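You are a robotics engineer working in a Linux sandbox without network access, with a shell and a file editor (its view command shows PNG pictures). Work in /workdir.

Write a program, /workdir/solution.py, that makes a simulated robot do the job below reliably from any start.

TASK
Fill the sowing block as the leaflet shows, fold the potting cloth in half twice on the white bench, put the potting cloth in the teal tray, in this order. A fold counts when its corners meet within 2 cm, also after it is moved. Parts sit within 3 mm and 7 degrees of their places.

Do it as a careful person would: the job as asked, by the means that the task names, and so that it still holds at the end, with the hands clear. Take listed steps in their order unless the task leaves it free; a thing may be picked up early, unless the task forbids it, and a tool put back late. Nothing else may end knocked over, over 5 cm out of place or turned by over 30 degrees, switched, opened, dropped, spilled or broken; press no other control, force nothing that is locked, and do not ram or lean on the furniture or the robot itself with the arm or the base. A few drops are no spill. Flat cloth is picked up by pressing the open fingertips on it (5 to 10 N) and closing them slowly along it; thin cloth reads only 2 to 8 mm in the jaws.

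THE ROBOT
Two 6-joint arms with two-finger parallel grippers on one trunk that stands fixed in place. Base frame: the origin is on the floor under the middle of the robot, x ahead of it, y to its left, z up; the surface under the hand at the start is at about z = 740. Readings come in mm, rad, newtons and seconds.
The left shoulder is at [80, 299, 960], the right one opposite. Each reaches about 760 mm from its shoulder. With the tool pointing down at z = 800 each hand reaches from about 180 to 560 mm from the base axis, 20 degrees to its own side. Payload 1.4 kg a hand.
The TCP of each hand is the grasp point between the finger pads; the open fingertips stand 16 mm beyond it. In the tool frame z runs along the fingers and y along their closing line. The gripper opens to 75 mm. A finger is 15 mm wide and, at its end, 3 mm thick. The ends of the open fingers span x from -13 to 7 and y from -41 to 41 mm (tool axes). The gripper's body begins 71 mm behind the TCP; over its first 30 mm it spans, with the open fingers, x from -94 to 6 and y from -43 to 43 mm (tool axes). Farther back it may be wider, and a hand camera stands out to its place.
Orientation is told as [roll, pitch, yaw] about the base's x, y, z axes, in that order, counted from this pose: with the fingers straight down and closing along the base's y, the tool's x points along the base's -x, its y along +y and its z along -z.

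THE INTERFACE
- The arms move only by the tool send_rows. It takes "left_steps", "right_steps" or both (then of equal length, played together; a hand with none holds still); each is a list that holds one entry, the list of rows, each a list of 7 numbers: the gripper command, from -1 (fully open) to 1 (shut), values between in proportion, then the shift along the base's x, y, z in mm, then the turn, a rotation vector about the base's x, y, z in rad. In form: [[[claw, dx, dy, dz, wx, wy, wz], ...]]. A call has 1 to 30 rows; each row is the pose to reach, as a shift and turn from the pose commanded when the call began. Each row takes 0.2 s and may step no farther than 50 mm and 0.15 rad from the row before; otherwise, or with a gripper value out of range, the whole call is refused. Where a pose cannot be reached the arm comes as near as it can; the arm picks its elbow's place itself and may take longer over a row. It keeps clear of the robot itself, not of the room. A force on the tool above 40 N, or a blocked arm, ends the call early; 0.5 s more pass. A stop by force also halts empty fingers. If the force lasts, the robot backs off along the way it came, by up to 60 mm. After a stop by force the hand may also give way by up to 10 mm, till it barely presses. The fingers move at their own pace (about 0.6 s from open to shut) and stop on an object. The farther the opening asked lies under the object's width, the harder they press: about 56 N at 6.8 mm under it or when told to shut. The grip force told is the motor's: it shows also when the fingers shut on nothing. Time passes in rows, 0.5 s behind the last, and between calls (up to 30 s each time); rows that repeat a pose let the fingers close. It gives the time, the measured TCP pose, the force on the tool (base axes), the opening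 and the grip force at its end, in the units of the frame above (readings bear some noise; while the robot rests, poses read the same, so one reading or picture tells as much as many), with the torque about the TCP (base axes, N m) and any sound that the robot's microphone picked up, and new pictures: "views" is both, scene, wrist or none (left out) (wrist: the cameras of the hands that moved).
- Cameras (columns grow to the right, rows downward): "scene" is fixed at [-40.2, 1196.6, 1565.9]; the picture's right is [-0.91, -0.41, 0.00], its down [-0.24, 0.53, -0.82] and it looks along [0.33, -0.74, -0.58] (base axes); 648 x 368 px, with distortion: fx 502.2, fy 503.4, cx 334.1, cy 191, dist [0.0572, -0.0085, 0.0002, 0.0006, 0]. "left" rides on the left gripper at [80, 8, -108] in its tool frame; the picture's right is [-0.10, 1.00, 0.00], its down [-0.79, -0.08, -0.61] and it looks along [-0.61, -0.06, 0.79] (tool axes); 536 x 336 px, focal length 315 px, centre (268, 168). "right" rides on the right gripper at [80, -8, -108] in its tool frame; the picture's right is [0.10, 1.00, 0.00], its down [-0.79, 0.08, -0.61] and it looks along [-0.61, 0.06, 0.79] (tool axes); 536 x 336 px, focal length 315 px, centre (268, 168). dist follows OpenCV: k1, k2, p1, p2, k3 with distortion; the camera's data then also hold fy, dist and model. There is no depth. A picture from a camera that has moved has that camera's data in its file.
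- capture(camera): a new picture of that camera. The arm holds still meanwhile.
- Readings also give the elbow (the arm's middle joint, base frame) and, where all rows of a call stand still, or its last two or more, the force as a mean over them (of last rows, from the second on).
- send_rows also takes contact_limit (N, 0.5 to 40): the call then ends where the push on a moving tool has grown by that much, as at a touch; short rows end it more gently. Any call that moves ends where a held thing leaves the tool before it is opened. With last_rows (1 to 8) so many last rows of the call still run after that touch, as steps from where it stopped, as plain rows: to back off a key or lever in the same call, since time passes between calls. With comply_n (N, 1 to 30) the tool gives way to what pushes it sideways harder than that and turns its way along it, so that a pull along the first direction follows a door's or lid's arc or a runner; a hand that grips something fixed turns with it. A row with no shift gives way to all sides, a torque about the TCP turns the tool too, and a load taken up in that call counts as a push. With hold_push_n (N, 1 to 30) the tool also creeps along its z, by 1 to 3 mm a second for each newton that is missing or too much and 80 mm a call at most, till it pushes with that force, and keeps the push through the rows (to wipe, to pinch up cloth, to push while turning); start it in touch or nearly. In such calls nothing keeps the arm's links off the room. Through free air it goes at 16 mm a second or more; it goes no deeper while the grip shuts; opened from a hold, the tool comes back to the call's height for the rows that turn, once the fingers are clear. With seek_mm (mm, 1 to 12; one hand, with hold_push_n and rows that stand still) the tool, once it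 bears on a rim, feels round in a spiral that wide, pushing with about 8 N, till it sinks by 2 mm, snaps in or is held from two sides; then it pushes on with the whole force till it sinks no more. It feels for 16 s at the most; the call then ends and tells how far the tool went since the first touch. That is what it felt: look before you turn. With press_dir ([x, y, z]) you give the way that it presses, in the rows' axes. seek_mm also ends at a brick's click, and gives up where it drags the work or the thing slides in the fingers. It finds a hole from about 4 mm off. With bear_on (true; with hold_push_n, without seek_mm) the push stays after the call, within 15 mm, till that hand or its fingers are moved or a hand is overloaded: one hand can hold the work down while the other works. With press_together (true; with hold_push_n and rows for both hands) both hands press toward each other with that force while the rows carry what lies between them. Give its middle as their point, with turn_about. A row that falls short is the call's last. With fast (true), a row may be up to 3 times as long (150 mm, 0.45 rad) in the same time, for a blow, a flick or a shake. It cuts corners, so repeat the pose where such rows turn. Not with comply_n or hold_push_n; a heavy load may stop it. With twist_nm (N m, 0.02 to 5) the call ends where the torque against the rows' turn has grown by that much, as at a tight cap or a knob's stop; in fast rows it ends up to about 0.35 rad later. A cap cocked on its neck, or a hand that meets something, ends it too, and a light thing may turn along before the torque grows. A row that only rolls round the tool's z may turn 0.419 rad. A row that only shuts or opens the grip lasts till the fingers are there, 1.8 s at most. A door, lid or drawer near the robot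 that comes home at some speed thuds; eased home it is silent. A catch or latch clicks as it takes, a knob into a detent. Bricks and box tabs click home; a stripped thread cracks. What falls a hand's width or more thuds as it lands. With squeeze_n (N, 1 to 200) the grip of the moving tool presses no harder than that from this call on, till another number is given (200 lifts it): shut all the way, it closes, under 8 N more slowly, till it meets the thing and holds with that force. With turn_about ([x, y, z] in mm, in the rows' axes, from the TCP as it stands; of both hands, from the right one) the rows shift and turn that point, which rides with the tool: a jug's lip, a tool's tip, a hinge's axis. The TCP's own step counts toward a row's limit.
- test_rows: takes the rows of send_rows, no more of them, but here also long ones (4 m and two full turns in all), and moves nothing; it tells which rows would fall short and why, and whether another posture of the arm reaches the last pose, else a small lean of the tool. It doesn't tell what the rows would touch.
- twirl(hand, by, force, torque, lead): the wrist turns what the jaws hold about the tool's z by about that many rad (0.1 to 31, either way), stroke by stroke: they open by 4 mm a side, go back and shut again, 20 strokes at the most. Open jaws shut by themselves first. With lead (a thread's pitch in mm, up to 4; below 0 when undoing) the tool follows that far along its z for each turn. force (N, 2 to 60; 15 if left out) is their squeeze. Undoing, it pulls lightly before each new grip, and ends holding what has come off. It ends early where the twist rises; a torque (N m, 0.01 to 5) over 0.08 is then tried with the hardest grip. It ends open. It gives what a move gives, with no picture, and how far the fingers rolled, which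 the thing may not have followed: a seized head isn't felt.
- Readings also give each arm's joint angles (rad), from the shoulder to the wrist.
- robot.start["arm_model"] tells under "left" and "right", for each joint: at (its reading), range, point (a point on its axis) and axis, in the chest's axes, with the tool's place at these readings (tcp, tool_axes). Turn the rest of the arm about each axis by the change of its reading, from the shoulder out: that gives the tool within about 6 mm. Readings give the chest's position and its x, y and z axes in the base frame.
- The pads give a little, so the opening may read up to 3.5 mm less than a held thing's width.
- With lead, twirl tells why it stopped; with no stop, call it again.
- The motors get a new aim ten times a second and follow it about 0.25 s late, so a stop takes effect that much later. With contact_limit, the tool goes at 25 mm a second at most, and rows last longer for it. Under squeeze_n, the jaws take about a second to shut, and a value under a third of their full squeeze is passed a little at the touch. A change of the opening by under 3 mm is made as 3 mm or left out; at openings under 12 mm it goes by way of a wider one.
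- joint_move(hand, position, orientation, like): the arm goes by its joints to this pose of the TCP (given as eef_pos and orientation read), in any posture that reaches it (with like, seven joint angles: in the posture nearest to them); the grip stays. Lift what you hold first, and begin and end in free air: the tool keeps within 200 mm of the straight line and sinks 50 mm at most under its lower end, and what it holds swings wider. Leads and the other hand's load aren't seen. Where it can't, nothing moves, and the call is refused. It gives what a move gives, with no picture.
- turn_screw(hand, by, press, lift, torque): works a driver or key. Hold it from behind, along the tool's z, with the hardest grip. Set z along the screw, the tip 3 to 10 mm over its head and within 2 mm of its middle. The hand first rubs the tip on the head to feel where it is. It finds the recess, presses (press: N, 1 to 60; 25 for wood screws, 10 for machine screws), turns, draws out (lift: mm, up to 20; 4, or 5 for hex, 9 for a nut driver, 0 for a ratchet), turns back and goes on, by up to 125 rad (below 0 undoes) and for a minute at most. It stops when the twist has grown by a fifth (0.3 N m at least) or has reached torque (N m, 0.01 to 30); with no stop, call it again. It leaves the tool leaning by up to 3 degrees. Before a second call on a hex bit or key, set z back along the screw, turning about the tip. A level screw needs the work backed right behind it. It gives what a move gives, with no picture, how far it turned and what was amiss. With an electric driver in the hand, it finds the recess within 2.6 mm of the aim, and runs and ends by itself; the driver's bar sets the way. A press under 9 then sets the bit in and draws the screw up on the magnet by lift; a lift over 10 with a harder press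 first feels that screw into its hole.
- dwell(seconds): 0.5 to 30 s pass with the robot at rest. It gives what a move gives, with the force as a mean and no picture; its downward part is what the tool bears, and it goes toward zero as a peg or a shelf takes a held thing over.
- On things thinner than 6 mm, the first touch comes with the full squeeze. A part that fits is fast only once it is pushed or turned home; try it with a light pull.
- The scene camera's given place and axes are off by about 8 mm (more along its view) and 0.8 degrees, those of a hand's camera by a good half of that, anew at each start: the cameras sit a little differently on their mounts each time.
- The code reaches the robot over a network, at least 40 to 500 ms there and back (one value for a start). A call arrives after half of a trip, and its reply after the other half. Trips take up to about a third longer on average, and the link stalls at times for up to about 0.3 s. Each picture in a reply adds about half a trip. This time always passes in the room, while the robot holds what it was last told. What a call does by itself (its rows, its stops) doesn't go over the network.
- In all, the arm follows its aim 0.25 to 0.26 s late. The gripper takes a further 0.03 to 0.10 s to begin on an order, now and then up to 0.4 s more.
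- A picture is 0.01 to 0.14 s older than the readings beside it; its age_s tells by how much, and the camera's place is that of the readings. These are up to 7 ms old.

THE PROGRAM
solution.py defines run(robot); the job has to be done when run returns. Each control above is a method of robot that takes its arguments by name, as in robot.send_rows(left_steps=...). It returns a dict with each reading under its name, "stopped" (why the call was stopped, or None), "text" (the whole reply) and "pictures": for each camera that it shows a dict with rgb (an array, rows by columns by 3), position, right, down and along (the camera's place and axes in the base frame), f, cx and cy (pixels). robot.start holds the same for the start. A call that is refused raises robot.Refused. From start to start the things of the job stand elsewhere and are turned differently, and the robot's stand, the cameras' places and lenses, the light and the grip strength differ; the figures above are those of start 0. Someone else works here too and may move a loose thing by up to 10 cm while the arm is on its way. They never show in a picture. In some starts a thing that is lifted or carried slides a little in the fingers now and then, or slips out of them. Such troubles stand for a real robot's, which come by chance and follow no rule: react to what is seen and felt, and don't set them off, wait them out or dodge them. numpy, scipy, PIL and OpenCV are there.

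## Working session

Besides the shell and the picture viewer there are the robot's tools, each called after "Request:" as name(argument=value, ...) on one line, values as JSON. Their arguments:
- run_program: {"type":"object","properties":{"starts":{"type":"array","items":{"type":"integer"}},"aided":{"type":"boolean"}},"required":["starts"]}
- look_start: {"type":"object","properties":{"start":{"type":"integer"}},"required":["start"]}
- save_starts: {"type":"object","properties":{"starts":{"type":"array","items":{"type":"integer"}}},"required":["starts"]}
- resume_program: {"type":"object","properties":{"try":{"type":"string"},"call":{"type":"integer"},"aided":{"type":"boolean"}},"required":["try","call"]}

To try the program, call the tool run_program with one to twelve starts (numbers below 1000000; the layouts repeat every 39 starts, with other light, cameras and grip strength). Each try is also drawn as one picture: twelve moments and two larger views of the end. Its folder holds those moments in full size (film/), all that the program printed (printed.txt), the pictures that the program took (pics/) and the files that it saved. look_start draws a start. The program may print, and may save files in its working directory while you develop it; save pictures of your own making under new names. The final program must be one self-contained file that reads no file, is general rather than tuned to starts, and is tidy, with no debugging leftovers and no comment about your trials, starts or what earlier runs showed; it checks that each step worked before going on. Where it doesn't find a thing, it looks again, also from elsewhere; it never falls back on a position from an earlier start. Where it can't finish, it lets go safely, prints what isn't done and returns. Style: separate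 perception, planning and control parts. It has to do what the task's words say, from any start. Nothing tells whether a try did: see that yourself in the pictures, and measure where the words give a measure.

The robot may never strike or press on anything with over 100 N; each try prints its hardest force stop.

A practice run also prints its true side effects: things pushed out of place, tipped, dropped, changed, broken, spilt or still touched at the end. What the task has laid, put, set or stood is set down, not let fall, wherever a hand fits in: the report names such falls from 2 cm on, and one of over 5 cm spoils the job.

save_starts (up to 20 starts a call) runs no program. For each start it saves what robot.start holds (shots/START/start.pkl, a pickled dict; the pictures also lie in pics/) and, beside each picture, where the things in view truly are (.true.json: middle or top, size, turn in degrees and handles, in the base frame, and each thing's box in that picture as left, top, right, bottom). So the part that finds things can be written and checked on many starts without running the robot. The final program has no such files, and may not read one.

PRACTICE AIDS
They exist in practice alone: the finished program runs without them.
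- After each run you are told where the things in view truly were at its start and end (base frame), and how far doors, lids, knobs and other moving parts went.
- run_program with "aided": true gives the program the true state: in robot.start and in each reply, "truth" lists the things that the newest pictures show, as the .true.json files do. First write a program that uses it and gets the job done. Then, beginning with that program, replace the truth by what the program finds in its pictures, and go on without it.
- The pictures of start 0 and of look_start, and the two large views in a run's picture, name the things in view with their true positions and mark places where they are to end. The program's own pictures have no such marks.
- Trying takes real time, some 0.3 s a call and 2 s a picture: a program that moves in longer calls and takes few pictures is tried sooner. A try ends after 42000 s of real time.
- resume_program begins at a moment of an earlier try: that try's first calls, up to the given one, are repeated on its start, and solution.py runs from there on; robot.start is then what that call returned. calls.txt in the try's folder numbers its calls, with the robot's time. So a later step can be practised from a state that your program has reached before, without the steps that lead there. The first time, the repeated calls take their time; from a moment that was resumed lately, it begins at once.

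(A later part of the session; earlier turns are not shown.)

```bash
cd /workdir; cat src/46_folds.py; cat dev/h1.py
```

```text
# ======================================================================================================
# Planning: work on the cloth
# ======================================================================================================

def border_of(low, high, count=7):
    """Points around a level rectangle."""
    points = grid_of(np.linspace(low[0], high[0], count), np.linspace(low[1], high[1], count), [0])
    return points[(np.isin(points[:, 0], (low[0], high[0]))) | np.isin(points[:, 1], (low[1], high[1]))]


class Site:
    """The bench's front edge and the things around the cloth: the filled block, the tray, the leaflet and what stands at the back."""

    def __init__(self, edge, block, tray):
        self.edge, self.tray = edge, tray
        foot = [max(block[0, 3] + 80, edge + 415), block[1, 3] - 325, BENCH]
        leaning = pose_of(foot, about(1, 20 * DEG)) @ pose_of([100, 400, 100])
        self.boxes = {"block": (block, np.r_[Block.HALF, 72]), "tray": (tray, np.r_[Tray.OUTER.half, Tray.RIM - BENCH]),
                      "leaflet": (leaning, np.array([100, 400, 200])), "back": (pose_of([edge + 640, 0, BENCH]), np.array([100, 900, 150]))}
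        self.corners = np.concatenate([apply(pose, border_of(-half, half, 2)) for pose, half in (self.boxes["block"], self.boxes["tray"])])

    def room(self, points, names=None):
        distances = [box_distance(apply(np.linalg.inv(pose), points), half)
                     for name, (pose, half) in self.boxes.items() if names is None or name in names]
        return np.minimum.reduce(distances)

    def hand_room(self, points):
        """A hand may also reach into the tray."""
        inside = (Tray.INNER - np.abs(apply(np.linalg.inv(self.tray), points)[..., :2])).min(-1)
        return np.minimum(self.room(points, ("block", "leaflet", "back")), np.maximum(self.room(points, ("tray",)), inside))

    def strains(self, rig, tools, gap):
        """How far tool poses go past the comfortable limits of an arm and its surroundings; 2 is too far."""
        kinematics, joints = rig.kinematics, rig.joints_for(tools, 1)
        past = np.maximum(kinematics.LIMITS[:, 0] + [0.05, 0.05, 0.2, 0.05, 0.05, 0.07] - joints, joints - kinematics.LIMITS[:, 1] + 0.06)
        past[..., 2] += (joints[..., 2] == 0) * np.linalg.norm((kinematics.forward(joints) - tools)[..., :3, 3], axis=-1) / 25
        balls = Hand.balls(gap)
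        balls = np.r_[balls[:-3:3], balls[-3:]]
        centres = apply(tools, balls[:, :3])
        room = np.minimum(self.hand_room(centres), np.where(balls[:, 2] < -10, centres[..., 2] - BENCH + 6, np.inf)) - balls[:, 3]
        others = np.stack([(14 - body_clearance(kinematics, joints, Hand.OPEN)) / 4, (12 - room.min(-1)) / 4], -1)
        return np.maximum(np.concatenate([past / [0.02, 0.02, 0.08, 0.025, 0.02, 0.025], others], -1), 0), joints


def best_values(rate, seeds, steps):
    """Least squares over stacked trials; rate gives strains and dislikes. Returns values and their worst strain."""
    def misses(trials):
        return np.concatenate([part.reshape(len(trials), -1) for part in rate(trials)], 1)

    def slopes(values):
        table = misses(values + np.r_[np.zeros((1, len(steps))), np.diag(steps * 0.02)])
        return (table[1:] - table[0]).T / (steps * 0.02)

    fits = [least_squares(lambda values: misses(values[None])[0], seed, slopes, x_scale=steps, max_nfev=40, ftol=1e-3) for seed in seeds]
    values = min(fits, key=lambda fit: fit.cost).x
    return values, rate(values[None])[0].max()


def leaving(tool):
    """The way out of the laid cloth: back along the fingers, then up."""
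    back = tool @ pose_of([0, 0, -35])
    return np.stack([back, shifted(back, 85 * UP)], -3)


def finger_tools(frames, offsets, lean, tilt, facing):
    """Tool poses that close along the x of level frames, with one fingertip at their origin and the grasp point so far ahead of it.

    lean points the fingers along x, tilt points them along y times facing.
    """
    leaning = frames[..., :3, :3] @ about(1, -lean)
    tips = frames[..., :3, 3] + leaning[..., 0] * np.asarray(offsets)[..., None]
    return Hand.on_tips(tips, leaning @ about(2, facing * np.pi / 2) @ about(1, np.pi - tilt))


def stacked(parts):
    """The parts of a rating side by side, one row for each trial, counting only what is above zero."""
    return np.concatenate([np.maximum(part, 0).reshape(len(part), -1) for part in parts], 1)


class Pat:
    """A hand presses the packet's corners flat in the tray, since the pinch leaves the top one curled up.

    The values of a plan are the hand's yaw, tilt and lean.
    """

    GAP, FORCE, INSET = 6.0, 10.0, (11, 8)

    def __init__(self, site, rig, packet):
        border = apply(np.linalg.inv(packet.frame), packet.points)
        self.site, self.rig, self.spot = site, rig, apply(packet.frame, [*(border[[4, 5], [0, 1]] - self.INSET), 9])

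    def tools(self, values):
        """Above the spot, near it and on it."""
        axes = about(2, values[..., 0]) @ about(0, values[..., 2]) @ about(1, np.pi - values[..., 1])
        return Hand.on_tips(self.spot + np.outer([110, 45, 0], UP), np.repeat(axes[..., None, :, :], 3, -3))

    def plan(self):
        """Finds the most upright hand that the arm can bring there; gives its worst strain."""
        def rate(values):
            return stacked([self.site.strains(self.rig, self.tools(values), self.GAP)[0]]), (values - liked) / leeway

        liked, leeway = np.r_[heading(self.spot - self.rig.kinematics.base), 0, 0], np.array([60, 30, 25]) * DEG
        self.values, strain = best_values(rate, liked + leeway * np.array([[0, 0.7, 0], [1, 0.5, 0], [-1, 0.5, 0]]), leeway)
        return strain


class Drape:
    """The first fold: both hands pinch up a ridge across the cloth, lift it till the halves hang, and lay these down trailing.

    The ridge's frame has y along the ridge and x toward the trailing halves. The values of a plan are the place and
    yaw of that frame at the end and, for both hands, the tilt along the ridge at the pinch and afterwards, and the
    lean toward the trailing cloth when lifted, at touchdown and at the end.
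    """

    GAP, FORCE, OFFSETS = 46.0, 12.0, (126, -134)
    # Share of the way to the laying frame, x in it, height, step apart, share of the second tilt and of the three leans.
    STATIONS = np.array([[0, 0, 110, 40, 0, 0, 0, 0], [0, 0, 45, 0, 0, 0, 0, 0], [0, 0, 0, 0, 0, 0, 0, 0], [0, 0, 192, 0, 0.2, 1, 0, 0],
                         [1, 213, 192, 0, 1, 0, 1, 0], [1, 213, 157, 0, 1, 0, 1, 0], [1, 203, 127, 0, 1, 0, 0.9, 0.1],
                         [1, 153, 122, 0, 1, 0, 0.7, 0.3], [1, 20, 22, 0, 1, 0, 0, 1], [1, 0, 8, 0, 1, 0, 0, 1]])

    def __init__(self, site, rigs, cloth):
        self.site, self.rigs, self.ridge = site, rigs, place_of(cloth.frame @ Cloth.MIDDLE)

    def between(self, first, counts):
        """So many stations on each leg from the given station on."""
        legs = zip(self.STATIONS[first:], self.STATIONS[first + 1:], counts)
        return np.concatenate([np.linspace(start, end, count + 1)[1:] for start, end, count in legs])

    def frames(self, values, stations):
        share = stations[:, 0]
        end = values[..., None, :3] + about(2, values[..., 2])[..., None, :, 0] * (stations[:, 1] / np.maximum(share, 1e-9))[:, None]
        frames = frame_at(self.ridge + (end - self.ridge) * share[:, None], self.ridge[2] + wrap(end[..., 2] - self.ridge[2]) * share)
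        return shifted(frames, stations[:, 2:3] * UP)

    def tools(self, values, stations):
        frames, courses = self.frames(values, stations), []
        for hand, offset in enumerate(self.OFFSETS):
            tilts, leans = values[..., 3 + hand:7:2], values[..., 7 + hand::2]
            tilt = tilts[..., :1] + (tilts[..., 1:] - tilts[..., :1]) * stations[:, 4]
            spots = frames @ pose_of(np.outer(offset + np.sign(offset) * stations[:, 3], [0, 1, 0]))
            courses.append(finger_tools(spots, 0.0, leans @ stations[:, 5:8].T, tilt, -np.sign(offset)))
        return courses

    def strains(self, values):
        stations = np.r_[self.STATIONS[:1], self.between(0, (1, 1, 2, 5, 1, 1, 1, 2, 1))]
        parts, balls = [], []
        for rig, tools in zip(self.rigs, self.tools(values, stations)):
            strains, joints = self.site.strains(rig, np.concatenate([tools, leaving(tools[:, -1])], 1), self.GAP)
            parts.append(strains)
            balls.append(arm_balls(rig.kinematics, joints))
        frames, (length, width) = self.frames(values, stations), Cloth.OPEN.half
        hanging = apply(frames[:, 4:10], grid_of([0], np.linspace(-width, width, 7), [14 - length]))
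        swept = apply(frames[:, -1], border_of([-10, -width], [self.STATIONS[4, 1] + 15, width], 9))
        laid = apply(frames[:, -1], border_of([-10, -width], [length - 10, width], 2))
        return stacked([*parts, (18 - room_between(*balls)) / 4, (25 - self.site.room(hanging, ("block", "leaflet"))) / 10,
                        (6 - self.site.room(swept)) / 12, (self.site.edge + 4 - laid[..., 0]) / 8])

    def plan(self):
        """Finds the values nearest to the liked ones that the arms can carry out; gives their worst strain.

        The folded cloth should come to lie where there is room to turn it.
        """
        def rate(values):
            middles = values[:, 1:2] * [0, 1, 0] + [liked[0] + 100, -20, BENCH]
            lack = np.maximum(np.linalg.norm(Cloth.STRIP.half) + 12 - self.site.room(middles, ("block", "tray")), 0)
            return self.strains(values), np.c_[(values - liked) / leeway, (values[:, 5:7] - values[:, 3:5]) / (3 * DEG), lack / 15]

        liked = np.r_[max(self.site.edge + 30, 320), -60, np.array([0, 12, 12, 12, 12, 0, 0, 0, 0, 20, 20]) * DEG]
        leeway = np.r_[20, 70, np.array([6, 6, 6, 8, 8, 10, 10, 10, 10, 8, 8]) * DEG]
        self.values, strain = best_values(rate, liked + leeway * np.array([[0], [0.7], [-0.7]]), leeway)
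        return strain

    def best_place(self):
        """The open cloth's place and yaw where the drape works best."""
        def rating(place):
            frame = frame_at(place, 0)
            self.ridge = place_of(frame @ Cloth.MIDDLE)
            room = self.site.room(apply(frame, border_of(-Cloth.OPEN.half, Cloth.OPEN.half, 25))).min()
            return max(self.plan(), (12 - room) / 12, 0.3) + abs(place[1] + 40) / 300

        return min(grid_of([max(self.site.edge + 180, 460)], np.arange(-130, 51, 30), [0]), key=rating)

    @property
    def strip(self):
        """The frame of the folded cloth."""
        return frame_at(self.values, self.values[2]) @ pose_of([Cloth.STRIP.half[0] - 12, 0, 0])


@dataclass
class Pinch:
    """How a hand takes the strip's end. Its inner finger stands still on the cloth while the outer one closes on it.

    outer is where that finger starts, counted from the hem, and drop how much lower it runs; inset is counted from
    the strip's side, and slack is how far the hand then gives way toward the other.
    """

    facing: int
    gap: float
    outer: float
    drop: float
    inset: float
    slack: float
    tilt: float

    @property
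    def inner(self):
        return self.outer + self.gap


class Flip:
    """The second fold: both hands take the strip's near end, draw it up and lay it over onto the far end.

    The left hand has the open corner, the right one grips beside the first fold. Their outer fingers start on the
    bench and push the hems ahead of them, so that both layers buckle into the jaws. This takes up a little more of the
    upper layer, which would slip if the strip were dragged at once, so the end is first peeled up. After the laying
    the outer fingers stroke the pinched end out and press it down.

    The frames of the two ends lie at their open corners, with x away from the robot. The values of a plan are the
    near frame's place and yaw, the x in it where the end hangs, and for both hands the turn, lean and tilt at the
    pinch, in the hang and at the end.
    """

    PINCHES = (Pinch(-1, 46, -6.8, 1.3, 16, 0, 22 * DEG), Pinch(1, 44, -5, 0, 23, 6, 12 * DEG))
    BITE, BITE_LEEWAY = np.array([36.0, 18.0]), np.array([1.7, 3.6])
    FORCE, CREEP, OVERSHOOT, ASIDE, OPENING = 15.0, 4.0, 9.0, 1.5, 30.0
    ABOVE, NEAR, ON, SHUT, RAISED, RISING, HANGING, OVER, DOWN, LAID, OPENED, STROKED, PRESSED, CLEAR = range(14)

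    def __init__(self, site, rigs, strip):
        self.site, self.rigs, self.far = site, rigs, None
        border = apply(np.linalg.inv(strip.frame), strip.points)
        self.near = strip.frame @ pose_of([border[4, 0], border[5, 1], 0], about(2, -90 * DEG))
        self.to_strip = np.linalg.inv(self.near) @ strip.frame
        sides = -self.PINCHES[0].inset, border[10, 0] - border[4, 0] + self.PINCHES[1].inset
        self.stations = [self.stations_of(*hand) for hand in zip(self.PINCHES, border[5, 1] - border[[5, 9], 1], sides)]

    def stations_of(self, pinch, hem, y):
        """Rows of frame (near, hang, far), the inner fingertip's x, y and z in it, gap, stage and share of the stage's lean."""
        x, gap, inside, length = hem + pinch.inner, pinch.gap, y + pinch.slack, Cloth.STRIP.half[1]
        crease, radius, stroked = self.OVERSHOOT - length, length - 12 - x, self.OPENING + self.OVERSHOOT - 11 - hem
        return np.array([
            [0, x, y - 25 * pinch.facing, 110, gap, 0, 1], [0, x, y, 45, gap, 0, 1], [0, x, y, 2, gap, 0, 1], [0, x + self.CREEP, y, 2, 0, 0, 1],
            [0, x + 16, inside, 18, 0, 0.1, 1], [0, x + 48, inside, 60, 0, 0.3, 1], [1, 0, inside, 170 - x, 0, 1, 1],
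            [2, crease + 0.25 * radius, inside, 0.97 * radius, 0, 1.35, 1], [2, crease + 0.8 * radius, inside, 0.58 * radius, 0, 1.7, 1],
            [2, self.OVERSHOOT - x, inside, 8, 0, 2, 1], [2, self.OVERSHOOT - x + 10, inside, 12, self.OPENING, 2, 0.2],
            *([2, stroked, inside, z, self.OPENING, 2, 0.2] for z in (12, 6, 90))])

    def ends(self, values):
        """The near frame and the far one. Till it is seen, the far end is expected where the hanging strip drags it."""
        near = frame_at(values, values[..., 2])
        return near, near @ pose_of((values[..., 3:4] + 221) * [1, 0, 0]) if self.far is None else np.broadcast_to(self.far, near.shape)

    def tools(self, values, hand, stations=None):
        pinch, stations = self.PINCHES[hand], self.stations[hand] if stations is None else stations
        (near, far), (which, _, _, _, gap, stage, share) = self.ends(values), stations.T
        hang = near[..., None, :, :] @ pose_of((values[..., 3:4] * which)[..., None] * [1, 0, 0])
        frames = np.where(which[:, None, None] < 2, hang, (far @ pose_of([0, self.ASIDE, 0]))[..., None, :, :])
        weights = np.maximum(1 - np.abs(stage[:, None] - np.arange(3)), 0)
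        turn, lean, tilt = np.moveaxis(weights @ values[..., 4 + 9 * hand:13 + 9 * hand].reshape(values.shape[:-1] + (3, 3)), -1, 0)
< truncated lines 262-365 >
...f.site.edge - corners[..., 0]) / 25], -1)

    def sweep(self, values):
        """The worst crowding in each part of the way. The cloth turns a little less than the hand."""
        shares, spot = np.linspace(0, 1, 36), values[:, None, 5:8] * [1, 1, 0]
        lag = about(2, (self.FOLLOWED - 1) / 2 * wrap(values[:, 2:3] - self.place[2]) * shares)
        return self.crowding(self.frames(values, shares) @ pose_of(spot, lag) @ pose_of(-spot)).reshape(len(values), 6, 6, -1).max(2)

    def friction(self, values):
        """Each patch's share of the friction on the cloth, as a complex number in the cloth's frame."""
        turn = wrap(values[:, 2:3] - self.place[2])
        way = (values[:, :2] - values[:, 3:5]) @ [[1], [1j]] * np.exp(-1j * (self.place[2] + turn / 2)) / np.sinc(turn / 2 / np.pi)
        slips = way + 1j * turn * self.patches
        return -slips / np.hypot(np.abs(slips), 10) / len(self.patches)

    def load(self, values):
        """The pull and the twist that the fingertips must give."""
        friction, levers = self.friction(values), self.patches - values[:, 5:7] @ [[1], [1j]]
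        return -friction.sum(1), -(levers.conj() * friction).imag.sum(1)

    def buckling(self, values):
        """How much too hard a strip is twisted, and pushed together on its open and its folded side, in cuts each way from the spot."""
        friction, levers = self.friction(values)[:, None], self.patches - 1j * (values[:, 6:7] + [0, 50, 0, -50])[..., None]
        beyond = np.clip(6 * levers.imag / self.half[1] + 0.5, 0, 1) - [[0], [0], [1], [1]]
        push, bend = -2.5 * (beyond * friction.imag).sum(2), 3 / self.half[0] * (beyond * (levers.conj() * friction).imag).sum(2)
        return np.c_[((push - bend).max(1) - 0.6) / 0.25, ((push + bend).max(1) - 1.7) / 0.25, (np.abs(self.load(values)[1]) - 44) / 7]

    def strains(self, values, worst_buckling=np.inf):
        shares = np.linspace(0, 1, 6)
        tools = self.tools(values, shares)
        arm = self.site.strains(self.rig, np.concatenate([tools, shifted(tools[:, [0, -1]], 110 * UP)], 1), Hand.OPEN)[0]
        tips = values[:, None, 5:7] + about(2, values[:, 7])[:, None, :2, 1] * [[39], [-39]]
        return stacked([arm, (self.low - tips) / 4, (tips - self.high) / 4, self.frail * np.minimum(self.buckling(values), worst_buckling),
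                        self.sweep(values) - self.cramped])

    def dislikes(self, values):
        """The twist, how far the fingertips are from the cloth's leading side, and how far a strip must first go fold ahead."""
        (pull, twist), before = self.load(values), (self.place[:2] - values[:, 3:5]) @ about(2, self.place[2])[:2, 0]
        behind = 0.8 * self.half.min() * np.abs(pull) - (values[:, 5:7] @ [1, -1j] * pull).real
        return np.c_[twist / 25, behind / 70, self.frail * np.maximum(before - 20, 0) / 12]

    def plan(self, goal, leeway, start_leeway):
        """The plan that comes nearest to the goal's place and yaw; gives its cost and its worst strain."""
        def rate(values):
            return self.strains(values), np.c_[(values[:, :5] - liked) / leeway, self.dislikes(values), values[:, 8:] / (35 * DEG)]

        liked, leeway = np.r_[goal, self.place[:2]], np.r_[leeway, start_leeway, start_leeway]
        facing = heading((goal[:2] + self.place[:2]) / 2 - self.rig.kinematics.base[:2]) - self.place[2] - wrap(goal[2] - self.place[2]) / 2
        seeds = [np.r_[liked, 0, y, facing + swing, 0.2, 0.2] for y in self.half[1] * np.array([-0.4, 0.4]) for swing in (0, -0.8, 0.8)]
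        self.values = best_values(rate, seeds, np.r_[leeway, 30, 30, 0.3, 0.2, 0.2])[0]
        return sum((part**2).sum() for part in rate(self.values[None])), self.strains(self.values[None], 2.4).max()


def best_slide(site, rigs, cloth, goal, leeway):
    """The better arm's next slide toward the goal, and its worst strain.

    Where the way is tight, the cloth is only taken roughly there, or first to a place from which that can be done.
    """
    def best(aim, leeway, start_leeway=0.1):
        slides = [Slide(site, rig, cloth) for rig in rigs]
        ratings = [slide.plan(aim, leeway, start_leeway) for slide in slides]
        return slides[ratings.index(min(ratings))], min(ratings)[1]

    rough = [40, 60, leeway[2]]
    for slack in (leeway, rough):
        slide, strain = best(goal, slack)
        if strain < 1.3:
            return slide, strain
    later, easier = best(goal, rough, 50)
    if easier < strain - 0.4 and np.linalg.norm(later.values[3:5] - later.place[:2]) > 12:
        return min((slide, strain), best(np.r_[later.values[3:5], later.place[2]], leeway), key=lambda pair: pair[1])
    return slide, strain


class Haul:
    """A hand grips the packet across its last fold, raises that edge and trails the rest over the tray's rim.

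    The upper finger comes down on the front of the round fold, since behind its crest it would roll up the top layer.
    A fold that slopes like a ramp escapes this grip, so with each miss that finger starts farther back.
    The values of a plan are the packet's place and yaw at the start, how far aside and how turned it ends in the
    tray, and the hand's tilt along the fold and its lean toward the trailing cloth, each at the grip and at the end.
    """

    GAP, OPENING, LEAN, THINNEST = 42.0, 22.0, 40 * DEG, 1.0
    ABOVE, NEAR, ON, SHUT, RAISED, OVER, ACROSS, DOWN, LAID = range(9)
    # Frame (the fold at the start, the packet at the end), the lower fingertip's x and z in it, gap and share of the second angles.
    STATIONS = np.array([[0, -45, 110, GAP, 0], [0, -40, 35, GAP, 0], [0, -26.5, -1, GAP, 0], [0, 11, -1, 0, 0], [0, -9, 65, 0, 0.1],
                         [1, 76, 65, 0, 0.5], [1, -30, 65, 0, 0.9], [1, -68, 30, 0, 1], [1, -72, 12, 0, 1]])
    # The grips to try in turn: how far back, and at which station of the packet's outline.
    GRIPS = (0, 12), (1, 12), (2, 12), (3, 12), (4, 12)

    def __init__(self, site, rig, packet, misses=0):
        self.site, self.rig, self.start = site, rig, place_of(packet.frame)
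        depth, station = self.GRIPS[min(misses, len(self.GRIPS) - 1)]
        front, self.aside, _ = apply(np.linalg.inv(packet.frame), packet.points[station])
        self.fold, self.stations = pose_of([front, 0, 0]), self.STATIONS.copy()
        self.stations[[self.ON, self.SHUT], 1] += np.minimum(depth * np.array([7, 2.5]), [28, 5])
        self.stations[self.SHUT, 2] -= 2 * min(depth, 1)
        self.middle = frame_at(site.tray[:2, 3], (heading(site.tray[:3, 0]) - np.pi / 4) % (np.pi / 2) + np.pi / 4)

    def ends(self, values):
        """The packet's frames at the start and in the tray."""
        return frame_at(values, values[..., 2]), self.middle @ pose_of(values[..., 3:4] * [0, 1, 0], about(2, values[..., 4]))

    def tools(self, values):
        (start, end), (which, x, z, gap, share) = self.ends(values), self.stations.T
        frames = np.where(which[:, None, None] < 1, (start @ self.fold)[..., None, :, :], end[..., None, :, :])
        tilt, lean = (values[..., k:k + 1] + (values[..., k + 1:k + 2] - values[..., k:k + 1]) * share for k in (5, 7))
        return finger_tools(frames @ pose_of(np.c_[x, np.full_like(x, self.aside), z]), gap / 2, lean, tilt, -1)

    def bends(self, values):
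        """How far the packet turns on its way to the tray, how far that way runs across it, and its length."""
        start, end = self.ends(values)
        turn, way = wrap(values[:, 2] - heading(end[:, :3, 0])), (start @ self.fold)[:, :3, 3] - apply(end, [self.STATIONS[self.OVER, 1], 0, 0])
        return turn, wrap(heading(way) - values[:, 2] + turn / 2), np.linalg.norm(way, axis=1)

    def strains(self, values):
        tools, (turn, across, length) = self.tools(values), self.bends(values)
        carrying = np.concatenate([tools[:, self.SHUT:], leaving(tools[:, -1])], 1)
        corners = apply(np.linalg.inv(self.site.tray) @ self.ends(values)[1], border_of(-Cloth.PACKET.half, Cloth.PACKET.half, 2))
        return stacked([self.site.strains(self.rig, tools[:, :self.SHUT], self.GAP)[0],
                        self.site.strains(self.rig, carrying, self.OPENING)[0], (np.abs(corners[..., :2]) - Tray.INNER + 8) / 3,
                        (np.abs(turn) - 22 * DEG) / (8 * DEG), (np.abs(across) - 16 * DEG) / (8 * DEG), (length - 170) / 40])

    def solve(self, free, more):
        """Finds the free values nearest to the liked ones, heeding more strains; gives the worst strain."""
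        def rate(chosen):
            values = np.tile(liked, (len(chosen), 1))
            values[:, free] = chosen
            bends = np.transpose(self.bends(values)) - [0, 0, 90]
            dislikes = np.c_[(values - liked) / leeway, (values[:, 6] - values[:, 5]) / (15 * DEG), bends / [15 * DEG, 8 * DEG, 25]]
            return stacked([self.strains(values), *more(values)]), dislikes

        liked, leeway = np.r_[self.start, 0, 0, 0, 0, self.LEAN, 28 * DEG], np.r_[150, 500, 5, 6, np.array([6, 25, 25, 3, 10]) * DEG]
        seed = np.r_[place_of(self.middle @ pose_of([255, 0, 0])), liked[3:]]
        self.values = liked.copy()
        seeds = seed, seed + leeway * [0, 0, 0, 0, 0, 1, 1, 0, -1]
        self.values[free], strain = best_values(rate, [seed[free] for seed in seeds], np.r_[30, 30, 0.2, leeway[3:]][free])
        return strain

    def plan(self):
        """For the packet as it lies."""
        return self.solve(np.arange(3, 9), lambda values: [])

    def best_place(self):
        """The packet's place and yaw where the haul works best."""
        def more(values):
            border = apply(self.ends(values)[0], border_of(-Cloth.PACKET.half, Cloth.PACKET.half))
            return (30 - self.site.room(border)) / 12, (self.site.edge + 25 - border[..., 0]) / 10

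        self.solve(np.arange(9), more)
        return self.values[:3]
def fence(d=24,out=-12,lean=4,force=8,z=-1,endlean=15,last=0):
    g=d-out; Haul.GAP=g; Haul.LEAN=lean*DEG; Haul.OPENING=30; e=d-11
    Haul.STATIONS=np.array([[0,out,110,g,0],[0,out,45,g,0],[0,out,z,g,0],[0,d,z+1,0,0],[0,d-20,65,0,.1],[1,76+e,65,0,.5],[1,-30+e,65,0,.9],[1,-68+e,30,0,1],[1,-72+e,12,0,1]],float)
    Haul.GRIPS=((0,12),)
    def haul(self,haul):
        arm,tools=self.workplace.right,haul.tools(haul.values)
        self.hover({arm:tools[:haul.ON]},[haul.GAP])
        on,shut=tools[[haul.ON,haul.SHUT]]
        press=Press.onto(self.body,{arm:on},force)
        self.body.look(arm); SHOT('beak')
        course={arm:lambda gaps:nudged(shut,np.outer(np.asarray(gaps)/g,twist_between(shut,on)))}
        if last:
            press.close(course,{arm:last}); self.body.look(arm); SHOT('beak2'); press.NARROW=last; press.pinch_up()
        else: press.pinch(course)
        self.holders=[arm]; self.body.look(arm); SHOT('gripped')
        self.carry({arm:tools[haul.RAISED:haul.OVER]},12,touching=True)
        self.body.look(arm); SHOT('raised')
        self.carry({arm:tools[haul.OVER:]},12)
        self.body.look(arm); SHOT('in')
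        self.let_go(haul.OPENING)
    Folding.haul=haul
def beaks(F,*tries):
    """tries: (start shift, end x, end z, aside); quick, without finding"""
    def tell(tag):
        F.body.read(F.robot.dwell(seconds=.5)); F.robot.capture(camera='right'); t=F.robot.T['potting cloth']; C=np.array(t['own_corners'])
        D=apply(np.linalg.inv(F.cloth.frame),C); say('RESULT',tag,'g',F.arms[1].gap,'c1',ints(D[1,:2]),'|',' | '.join(ints((D[k]-D[1])) for k in(0,3,2)),'top',int(t['top_z']-740))
    def put_away(self):
        for a,x,z,y,*more in tries:
            haul=Haul(self.watch.site,self.rigs[1],self.cloth); haul.stations[haul.ON,1]+=a; haul.stations[haul.SHUT,1:3]=x,z; haul.aside=y
            if more: haul.stations[haul.ON,2]=more[0]
            haul.plan(); arm,tools=self.workplace.right,haul.tools(haul.values); B=self.body
            if np.linalg.norm(arm.pose[:3,3]-tools[1,:3,3])>30: self.hover({arm:tools[:haul.ON]},[haul.GAP])
            on,shut=tools[[haul.ON,haul.SHUT]]
            B.follow(arm,[shifted(on,5*UP)],10,rest=1); B.settle(arm,shifted(on,5*UP),Hand.TIP*UP,1.5,2); B.follow(arm,[on],5,touching=True)
            closing=nudged(on,np.outer(np.linspace(.1,1,10),twist_between(on,shut)))
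            B.play({arm:arm.rig.joints_for(closing)},{arm:0.},rest=4,touching=True,squeeze_n=5); g=arm.gap
            tip=apply(np.linalg.inv(self.cloth.frame@haul.fold)@arm.pose,Hand.TIP*UP)
            B.grip(arm,0.); tell(f'{(a,x,z,y)} tip {ints(tip)} soft {g}')
            if arm.gap<1:
                B.grip(arm,haul.GAP); B.follow(arm,tools[1:2],10); continue
            self.holders=[arm]; self.carry({arm:tools[haul.RAISED:haul.OVER]},12); self.carry({arm:tools[haul.OVER:]},12); self.let_go(haul.OPENING)
            self.find(frame=haul.ends(haul.values)[1]); tell('end'); return
    Folding.put_away=put_away
def scoops(F,*tries,gap=50,lean=40):
    """tries: (x under, x lifted, z lifted, x shut, z shut)"""
    Haul.LEAN=lean*DEG; Haul.GAP=gap; Haul.STATIONS[:3,3]=gap
    def tell(tag):
        F.body.read(F.robot.dwell(seconds=.5)); F.robot.capture(camera='right'); t=F.robot.T['potting cloth']; C=np.array(t['own_corners'])
        D=apply(np.linalg.inv(F.cloth.frame),C); say('RESULT',tag,'g',F.arms[1].gap,'c1',ints(D[1,:2]),'|',' | '.join(ints((D[k]-D[1])) for k in(0,3,2)),'top',int(t['top_z']-740))
    def put_away(self):
        for t in tries:
            haul=Haul(self.watch.site,self.rigs[1],self.cloth); haul.stations[haul.SHUT,1:3]=t[3:]
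            st=haul.plan(); arm,tools=self.workplace.right,haul.tools(haul.values); B=self.body
            def at(x,z):
                haul.stations[haul.ON,1:3]=x,z; return haul.tools(haul.values)[haul.ON]
            tip=lambda:ints(min(apply(np.linalg.inv(self.cloth.frame@haul.fold)@arm.pose,[[0,arm.gap/2,16],[0,-arm.gap/2,16]]).tolist()))
            if np.linalg.norm(arm.pose[:3,3]-tools[1,:3,3])>30: self.hover({arm:tools[:haul.ON]},[haul.GAP]); tell(f'before {st:.1f} {ints(haul.values[5:]/DEG)}')
            on,shut=at(-14,-1),tools[haul.SHUT]
            B.follow(arm,[shifted(on,5*UP)],10,rest=1); B.settle(arm,shifted(on,5*UP),Hand.TIP*UP,1.5,2); B.follow(arm,[on,at(t[0],-1)],4,rest=1,touching=True); u=tip()
            on=at(*t[1:3]); B.follow(arm,[on],4,rest=1,touching=True); l=tip()
            closing=nudged(on,np.outer(np.linspace(.1,1,10),twist_between(on,shut)))
            B.play({arm:arm.rig.joints_for(closing)},{arm:0.},rest=4,touching=True,squeeze_n=5); g=arm.gap; e=tip()
            B.grip(arm,0.); tell(f'{t} tips {u}, {l}, {e} soft {g}')
            if arm.gap<1:
                B.grip(arm,haul.GAP); B.follow(arm,tools[1:2],10); continue
            self.holders=[arm]; self.carry({arm:tools[haul.RAISED:haul.OVER]},12); self.carry({arm:tools[haul.OVER:]},12); self.let_go(haul.OPENING)
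            self.cloth.frame=haul.ends(haul.values)[1]; self.watch.look_over(self.cloth.points,1); tell('end'); return
    Folding.put_away=put_away
```

```bash
cd /workdir; cat src/78_fold.py
```

```text
class Folding:
    """Folds the cloth twice and takes it to the tray."""

    HOLDING, STAGGER = 0.7, 15.0

    def __init__(self, workplace):
        self.workplace, self.body, self.watch = workplace, workplace.body, Watch(workplace)
        self.arms, self.rigs = self.body.arms, [arm.rig for arm in self.body.arms]
        self.cloth, self.holders, self.hauls = None, [], 0

    def find(self, outline=None, frame=None):
        """See where the cloth is now, which is expected in a new frame if one is given. A new shape may not have come about."""
        before = (self.cloth.outline, self.cloth.frame if outline or frame is None else frame)
        self.cloth = self.watch.find_cloth(*[(outline, frame)] * bool(outline), before)

    def hover(self, courses, gaps):
        """Bring the hands above the cloth, one after the other, and down to the second pose of their courses."""
        for arm in self.arms:
            if len(courses) > 1 or arm not in courses:
                self.workplace.park(arm)
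        for (arm, course), gap in zip(courses.items(), gaps):
            self.body.travel(arm, arm.rig.joints_for(course[0]), gap)
        if not self.body.follow_all({arm: course[1:2] for arm, course in courses.items()}, 20, rest=1):
            raise Setback("the hands do not get down to the cloth")
        if not self.watch.unmoved(courses, self.cloth):
            raise Setback("the cloth is not where it was")

    def carry(self, courses, step, **options):
        """Move the hands that have gripped the cloth, and check that they still have it."""
        self.holders = list(courses)
        done = self.body.follow_all(courses, step, **options)
        if min(arm.gap for arm in courses) < self.HOLDING:
            raise Setback("the cloth is not in the fingers")
        if not done and not self.body.follow_all({arm: course[-1:] for arm, course in courses.items()}, step / 2, **options):
            raise Setback("the hands are stopped on their way")

    def let_go(self, gap=25.0):
        arms, self.holders = self.holders, []
        self.body.play({arm: arm.wanted[None] for arm in arms}, dict.fromkeys(arms, gap), rest=1, touching=True)
        self.body.follow_all({arm: leaving(arm.goal) for arm in arms}, 12)

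    def back_off(self):
        """Lower and let go whatever the hands still have of the cloth, and raise them."""
        if self.holders:
            drop = min(apply(arm.goal, Hand.TIP * UP)[2] for arm in self.holders) - Tray.RIM - 5
            self.body.follow_all({arm: [shifted(arm.goal, -max(drop, 0) * UP)] for arm in self.holders}, 12, touching=True)
            self.let_go()
        self.body.follow_all({arm: [shifted(arm.goal, max(CARRY_HEIGHT + 15 - arm.goal[2, 3], 0) * UP)] for arm in self.arms}, 15)

    def persist(self, step, complaint):
        """Repeat a step, which is told the number of the attempt, till it tells that it is done."""
        for attempt in range(11):
            try:
                if step(attempt):
                    return
            except Setback as setback:
                say('SETBACK',setback); SHOT('setback')  # DEV
                self.back_off()
                self.find()
        raise Failure(complaint)

    def check_corners(self):
        if self.cloth.stagger > self.STAGGER:
            raise Failure("the corners of the cloth do not meet")

    def slide(self, goal, leeway):
        """Take the cloth toward a place and yaw, as far as an arm can, and see where it has got to."""
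        slide, strain = best_slide(self.watch.site, self.rigs, self.cloth, goal, leeway)
        say('slide',self.rigs.index(slide.rig),round(strain,1),np.round(goal/np.array([1,1,DEG])),np.round(np.delete(slide.values,[3,4])/[1,1,DEG,1,1,DEG,DEG,DEG]))  # DEV
        if strain > 2.5:
            raise Failure("no hand can shift the cloth")
        arm = self.arms[self.rigs.index(slide.rig)]
        ends = slide.tools(slide.values, np.array([0.0, 1.0]))
        tools = slide.tools(slide.values, np.linspace(0, 1, len(poses_between(*ends, 7, 0.06)) + 1))
        self.hover({arm: shifted(tools[0], np.outer([110, 45], UP))}, [Hand.OPEN])
        press = Press.onto(self.body, {arm: tools[0]}, slide.force)
        press.slide(arm, tools)
        press.ease()
        self.back_off()
        self.find(frame=slide.frames(slide.values, np.array([slide.FOLLOWED]))[0])
        SHOT('slid')  # DEV

    def worth_sliding(self, strain, goal, leeway):
        """Whether the cloth should go to a better place, rather than be worked on with this strain."""
        off = goal - place_of(self.cloth.frame)
        return strain > 2.5 or (np.abs([*off[:2], wrap(off[2])]) > leeway).any()

    def draw_clear(self):
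        """Slide a cloth that touches the tray a little away from it. If the tray comes along, the hem is caught, and is not forced."""
        tray, place = self.watch.tray.frame[:3, 3], place_of(self.cloth.frame)
        self.slide(place + 35 * unit((place - tray) * [1, 1, 0]), [8, 8, 4 * DEG])
        self.watch.find_tray()
        if self.watch.touches_tray(self.cloth) and np.linalg.norm(self.watch.tray.frame[:3, 3] - tray) > 8:
            raise Failure("the cloth is caught at the tray")

    def drape(self, drape):
        def courses(stations):
            return dict(zip(self.arms, drape.tools(drape.values, stations)))

        self.hover(courses(drape.STATIONS[:2]), [drape.GAP] * 2)
        Press.onto(self.body, {arm: course[0] for arm, course in courses(drape.STATIONS[2:3]).items()}, drape.FORCE).pinch_up()
        lift = drape.between(2, (12,))
        self.carry(courses(lift[:1]), 8, touching=True, rest=1)
        self.carry(courses(np.r_[lift[1:], drape.between(3, (22,))]), 45)
        self.carry(courses(drape.between(4, (3, 3, 4, 12, 3))), 45)
        self.let_go()

    def fold_once(self):
        def step(attempt):
            drape = Drape(self.watch.site, self.rigs, self.cloth)
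            strain = drape.plan()
            say('drape',round(strain,1),np.round(drape.values/np.r_[1,1,[DEG]*11]).astype(int).tolist())  # DEV
            if attempt < 2 and self.watch.touches_tray(self.cloth):
                self.draw_clear()
            elif strain > 1 + min(0.2 * attempt, 1) or abs(place_of(self.cloth.frame)[2]) > 13 * DEG:
                self.slide(drape.best_place(), [15, 50, 8 * DEG])
            else:
                self.drape(drape)
                self.find(Cloth.STRIP, drape.strip)
                SHOT('fold')  # DEV
            return self.cloth.outline is Cloth.STRIP

        self.cloth = self.watch.survey()
        SHOT('start')  # DEV
        self.persist(step, "the open cloth does not get folded")
        self.check_corners()

    def pinch_end(self, flip):
        """Take hold of the strip's end. A bite that is a little off raises the upper layer, so it is measured and mended first."""
        for tries_left in reversed(range(10)):
            press = Press.onto(self.body, {arm: flip.tools(flip.values, hand)[flip.ON] for hand, arm in enumerate(self.arms)}, flip.FORCE)
            miss = np.nan_to_num(self.watch.bite(self.arms[0], flip.near) - flip.BITE)
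            say('  bite',*miss.round(1))  # DEV
            if (np.abs(miss) < flip.BITE_LEEWAY * (1 - 0.04 * tries_left)).all() or not tries_left:
                break
            press.ease()
            flip.shift_bite(-0.7 * miss)
        SHOT('press')  # DEV
        press.pinch({arm: partial(flip.closing, hand) for hand, arm in enumerate(self.arms)})

    def flip(self, flip):
        def courses(first, last):
            return {arm: flip.tools(flip.values, hand)[first:last + 1] for hand, arm in enumerate(self.arms)}

        self.hover(courses(flip.ABOVE, flip.NEAR), [pinch.gap for pinch in flip.PINCHES])
        self.pinch_end(flip)
        self.carry(courses(flip.RAISED, flip.RAISED), 20, touching=True, rest=1)
        SHOT('pinched')  # DEV
        self.carry(courses(flip.RISING, flip.HANGING), 20, rest=1)
        for station in (flip.OVER, flip.DOWN):
            self.carry(courses(station, station), 12, rest=1)
            flip.plan_end(self.watch.far_end(flip.ends(flip.values)[1]))
            say('end',np.round(place_of(flip.far)/[1,1,DEG],1),np.round(flip.values[[10,11,12,19,20,21]]/DEG)); SHOT('in')  # DEV
        self.carry(courses(flip.DOWN, flip.LAID), 15, rest=1)
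        SHOT('laid')  # DEV
        self.holders = []
        self.body.follow_all(courses(flip.OPENED, flip.OPENED), 6, dict.fromkeys(self.arms, flip.OPENING), touching=True, rest=1)
        self.body.follow_all(courses(flip.STROKED, flip.STROKED), 8, touching=True, rest=1)
        press = Press(self.body, {arm: course[0] for arm, course in courses(flip.PRESSED, flip.PRESSED).items()}, flip.FORCE)
        SHOT('under')  # DEV
        press.ease()
        self.body.follow_all(courses(flip.CLEAR, flip.CLEAR), 15)

    def fold_again(self):
        def step(attempt):
            flip = Flip(self.watch.site, self.rigs, self.cloth)
            strain = flip.plan() if abs(wrap(place_of(self.cloth.frame)[2] - goal[2])) < 20 * DEG else np.inf
            say('flip',round(strain,1),strain<99 and np.round(flip.values/np.r_[1,1,DEG,1,[DEG]*18]).astype(int).tolist())  # DEV
            if strain > 0.8 + 0.15 * attempt and self.worth_sliding(strain, goal, leeway):
                self.slide(goal, leeway)
            else:
                self.flip(flip)
                self.find(Cloth.PACKET, flip.packet)
                SHOT('fold')  # DEV
            return self.cloth.outline is Cloth.PACKET

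        goal, leeway = Flip(self.watch.site, self.rigs, self.cloth).best_place(), [12, 12, 5 * DEG]
        self.persist(step, "the cloth does not get folded a second time")
        self.check_corners()

    def haul(self, haul):
        arm, tools = self.workplace.right, haul.tools(haul.values)
        self.hover({arm: tools[:haul.ON]}, [haul.GAP])
        on, shut = tools[[haul.ON, haul.SHUT]]
        self.body.follow(arm, [shifted(on, 5 * UP)], 10, rest=1)
        self.body.settle(arm, shifted(on, 5 * UP), Hand.TIP * UP, 1.5, 2)
        self.body.follow(arm, [on], 5, touching=True)
        closing = nudged(on, np.outer(np.linspace(0.1, 1, 10), twist_between(on, shut)))
        SHOT('beak')  # DEV
        self.body.play({arm: arm.rig.joints_for(closing)}, {arm: 0.0}, rest=4, touching=True, squeeze_n=5)
        self.holders, self.hauls = [arm], self.hauls + 1
        if self.body.grip(arm, 0.0) < haul.THINNEST:
            raise Setback("the fold is not in the fingers")
        SHOT('gripped')  # DEV
        self.carry({arm: tools[haul.RAISED:haul.OVER]}, 12)
        self.carry({arm: tools[haul.OVER:]}, 12)
        SHOT('in')  # DEV
        self.let_go(haul.OPENING)

    def pat(self):
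        arm, pat = self.workplace.right, Pat(self.watch.site, self.rigs[1], self.cloth)
        if pat.plan() < 2:
            tools = pat.tools(pat.values)
            self.hover({arm: tools}, [pat.GAP])
            Press.onto(self.body, {arm: tools[-1]}, pat.FORCE).ease()
            self.back_off()
        SHOT('patted')  # DEV

    def put_away(self):
        def step(attempt):
            if self.watch.in_tray(self.cloth):
                self.pat()
                return True
            haul = Haul(self.watch.site, self.rigs[1], self.cloth, self.hauls)
            strain = haul.plan()
            say('haul',round(strain,1),np.round(haul.values/np.r_[1,1,DEG,1,[DEG]*5]).astype(int).tolist())  # DEV
            goal, leeway = Haul(self.watch.site, self.rigs[1], self.cloth).best_place(), [20, 20, 6 * DEG]
            if strain > 1 + min(0.25 * attempt, 1) and self.worth_sliding(strain, goal, leeway):
                self.slide(goal, leeway)
            else:
                self.haul(haul)
                self.find(frame=haul.ends(haul.values)[1])
                SHOT('tray')  # DEV
            return False

        self.persist(step, "the cloth does not get into the tray")
```

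```bash
cd /workdir; grep -n "def follow" -A22 src/60_control.py | head -90; grep -n "def poses_between" -A10 src/*.py; cat dev/prep.sh dev/res.sh dev/build.sh
```

```text
126:    def follow_all(self, courses, step=30.0, gaps=None, **options):
127-        """Move tools in straight lines through equally many poses each, in step with each other."""
128-        stops = np.array([[arm.goal, *poses] for arm, poses in courses.items()])
129-        lines = np.concatenate([poses_between(stops[:, k], stops[:, k + 1], step) for k in range(stops.shape[1] - 1)])
130-        return self.play({arm: arm.rig.joints_for(lines[:, k]) for k, arm in enumerate(courses)}, gaps, **options)
131-
132:    def follow(self, arm, poses, step=30.0, **options):
133-        return self.follow_all({arm: poses}, step, **options)
134-
135-    def travel(self, arm, joints, gap=None):
136-        """Go from one raised posture to another."""
137-        if np.abs(joints - arm.wanted).max() < 0.02 and gap in (None, arm.opening):
138-            return True
139-        way = high_way(arm.kinematics, arm.wanted, joints, arm.load, self.other(arm).balls)
140-        return self.play({arm: way}, None if gap is None else {arm: gap}, rest=1)
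141-
142-    def settle(self, arm, pose, point, across=0.6, upright=2.0, tries=6):
143-        """Correct the arm till a point that rides with the tool is where the pose puts it; tells whether it is.
144-
145-        Small level misses are left to the wrist, whose friction throws the tool off least.
146-        """
147-        for _ in range(tries):
148-            miss = apply(arm.pose, point) - apply(pose, point)
149-            say('   settle',miss,twist_between(pose,arm.pose)[3:]/DEG)  # DEV
150-            if np.hypot(*miss[:2]) < across and abs(miss[2]) < upright:
151-                return True
152-            steps = np.eye(6)[3:5] * 0.001
153-            slopes = (apply(arm.rig.tool(arm.joints + steps), point) - apply(arm.pose, point)).T
154-            turns = np.linalg.solve(slopes[:2], -0.85 * miss[:2])
src/00_head.py:100:def poses_between(start, end, step, turn=0.11):
src/00_head.py-101-    """Evenly spaced poses after start up to end."""
src/00_head.py-102-    twist = twist_between(start, end)
src/00_head.py-103-    size = np.linalg.norm(twist.reshape(-1, 2, 3), axis=2) / [step, turn]
src/00_head.py-104-    return np.array([nudged(start, twist * share) for share in np.linspace(0, 1, int(size.max()) + 2)[1:]])
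src/00_head.py-105-
src/00_head.py-106-
src/00_head.py-107-class Kinematics:
src/00_head.py-108-    """An arm as heading, shoulder, elbow, wrist pitch, wrist swing and roll; works on stacks of poses."""
src/00_head.py-109-
src/00_head.py-110-    LIMITS = np.array([[-2.4, 2.4], [-1.45, 1.95], [0.36, 2.7], [-1.2, 1.72], [-1.45, 1.45], [-1.93, 1.93]])
#!/bin/bash
# prep.sh RUN_N CALL 'python for vary'
cd /workdir/dev; python3 mkres.py $1; python3 mkat.py $1 $2; printf "REST=${REST:-False}\ndef vary(F):\n    $3\n" > var.py; ./build.sh resdata.py atdata.py var.py h1.py cw.py p1.py
#!/bin/bash
d=$(ls -dt /workdir/runs/*/ | head -1); echo $d; grep -h "] haul\|SHOT [bgr]\|SHOT patted\|bite\|SHOT pinched\|RESULT\|SETBACK" $d/log.txt | cut -d' ' -f3- | cut -c1-170
#!/bin/bash
# build.sh [experiment.py] : dev build with recorder;  build.sh final : tidy build
cd /workdir
if [ "$1" = final ]; then cat src/*.py | grep -v '# DEV$' > solution.py; else
cat src/*.py dev/devhead.py > dev/lib.py
if [ -n "$1" ]; then (cd dev; cat lib.py cals.py "$@") > solution.py; else cat dev/lib.py dev/devrun.py > solution.py; fi; fi
python3 -m py_compile solution.py
```

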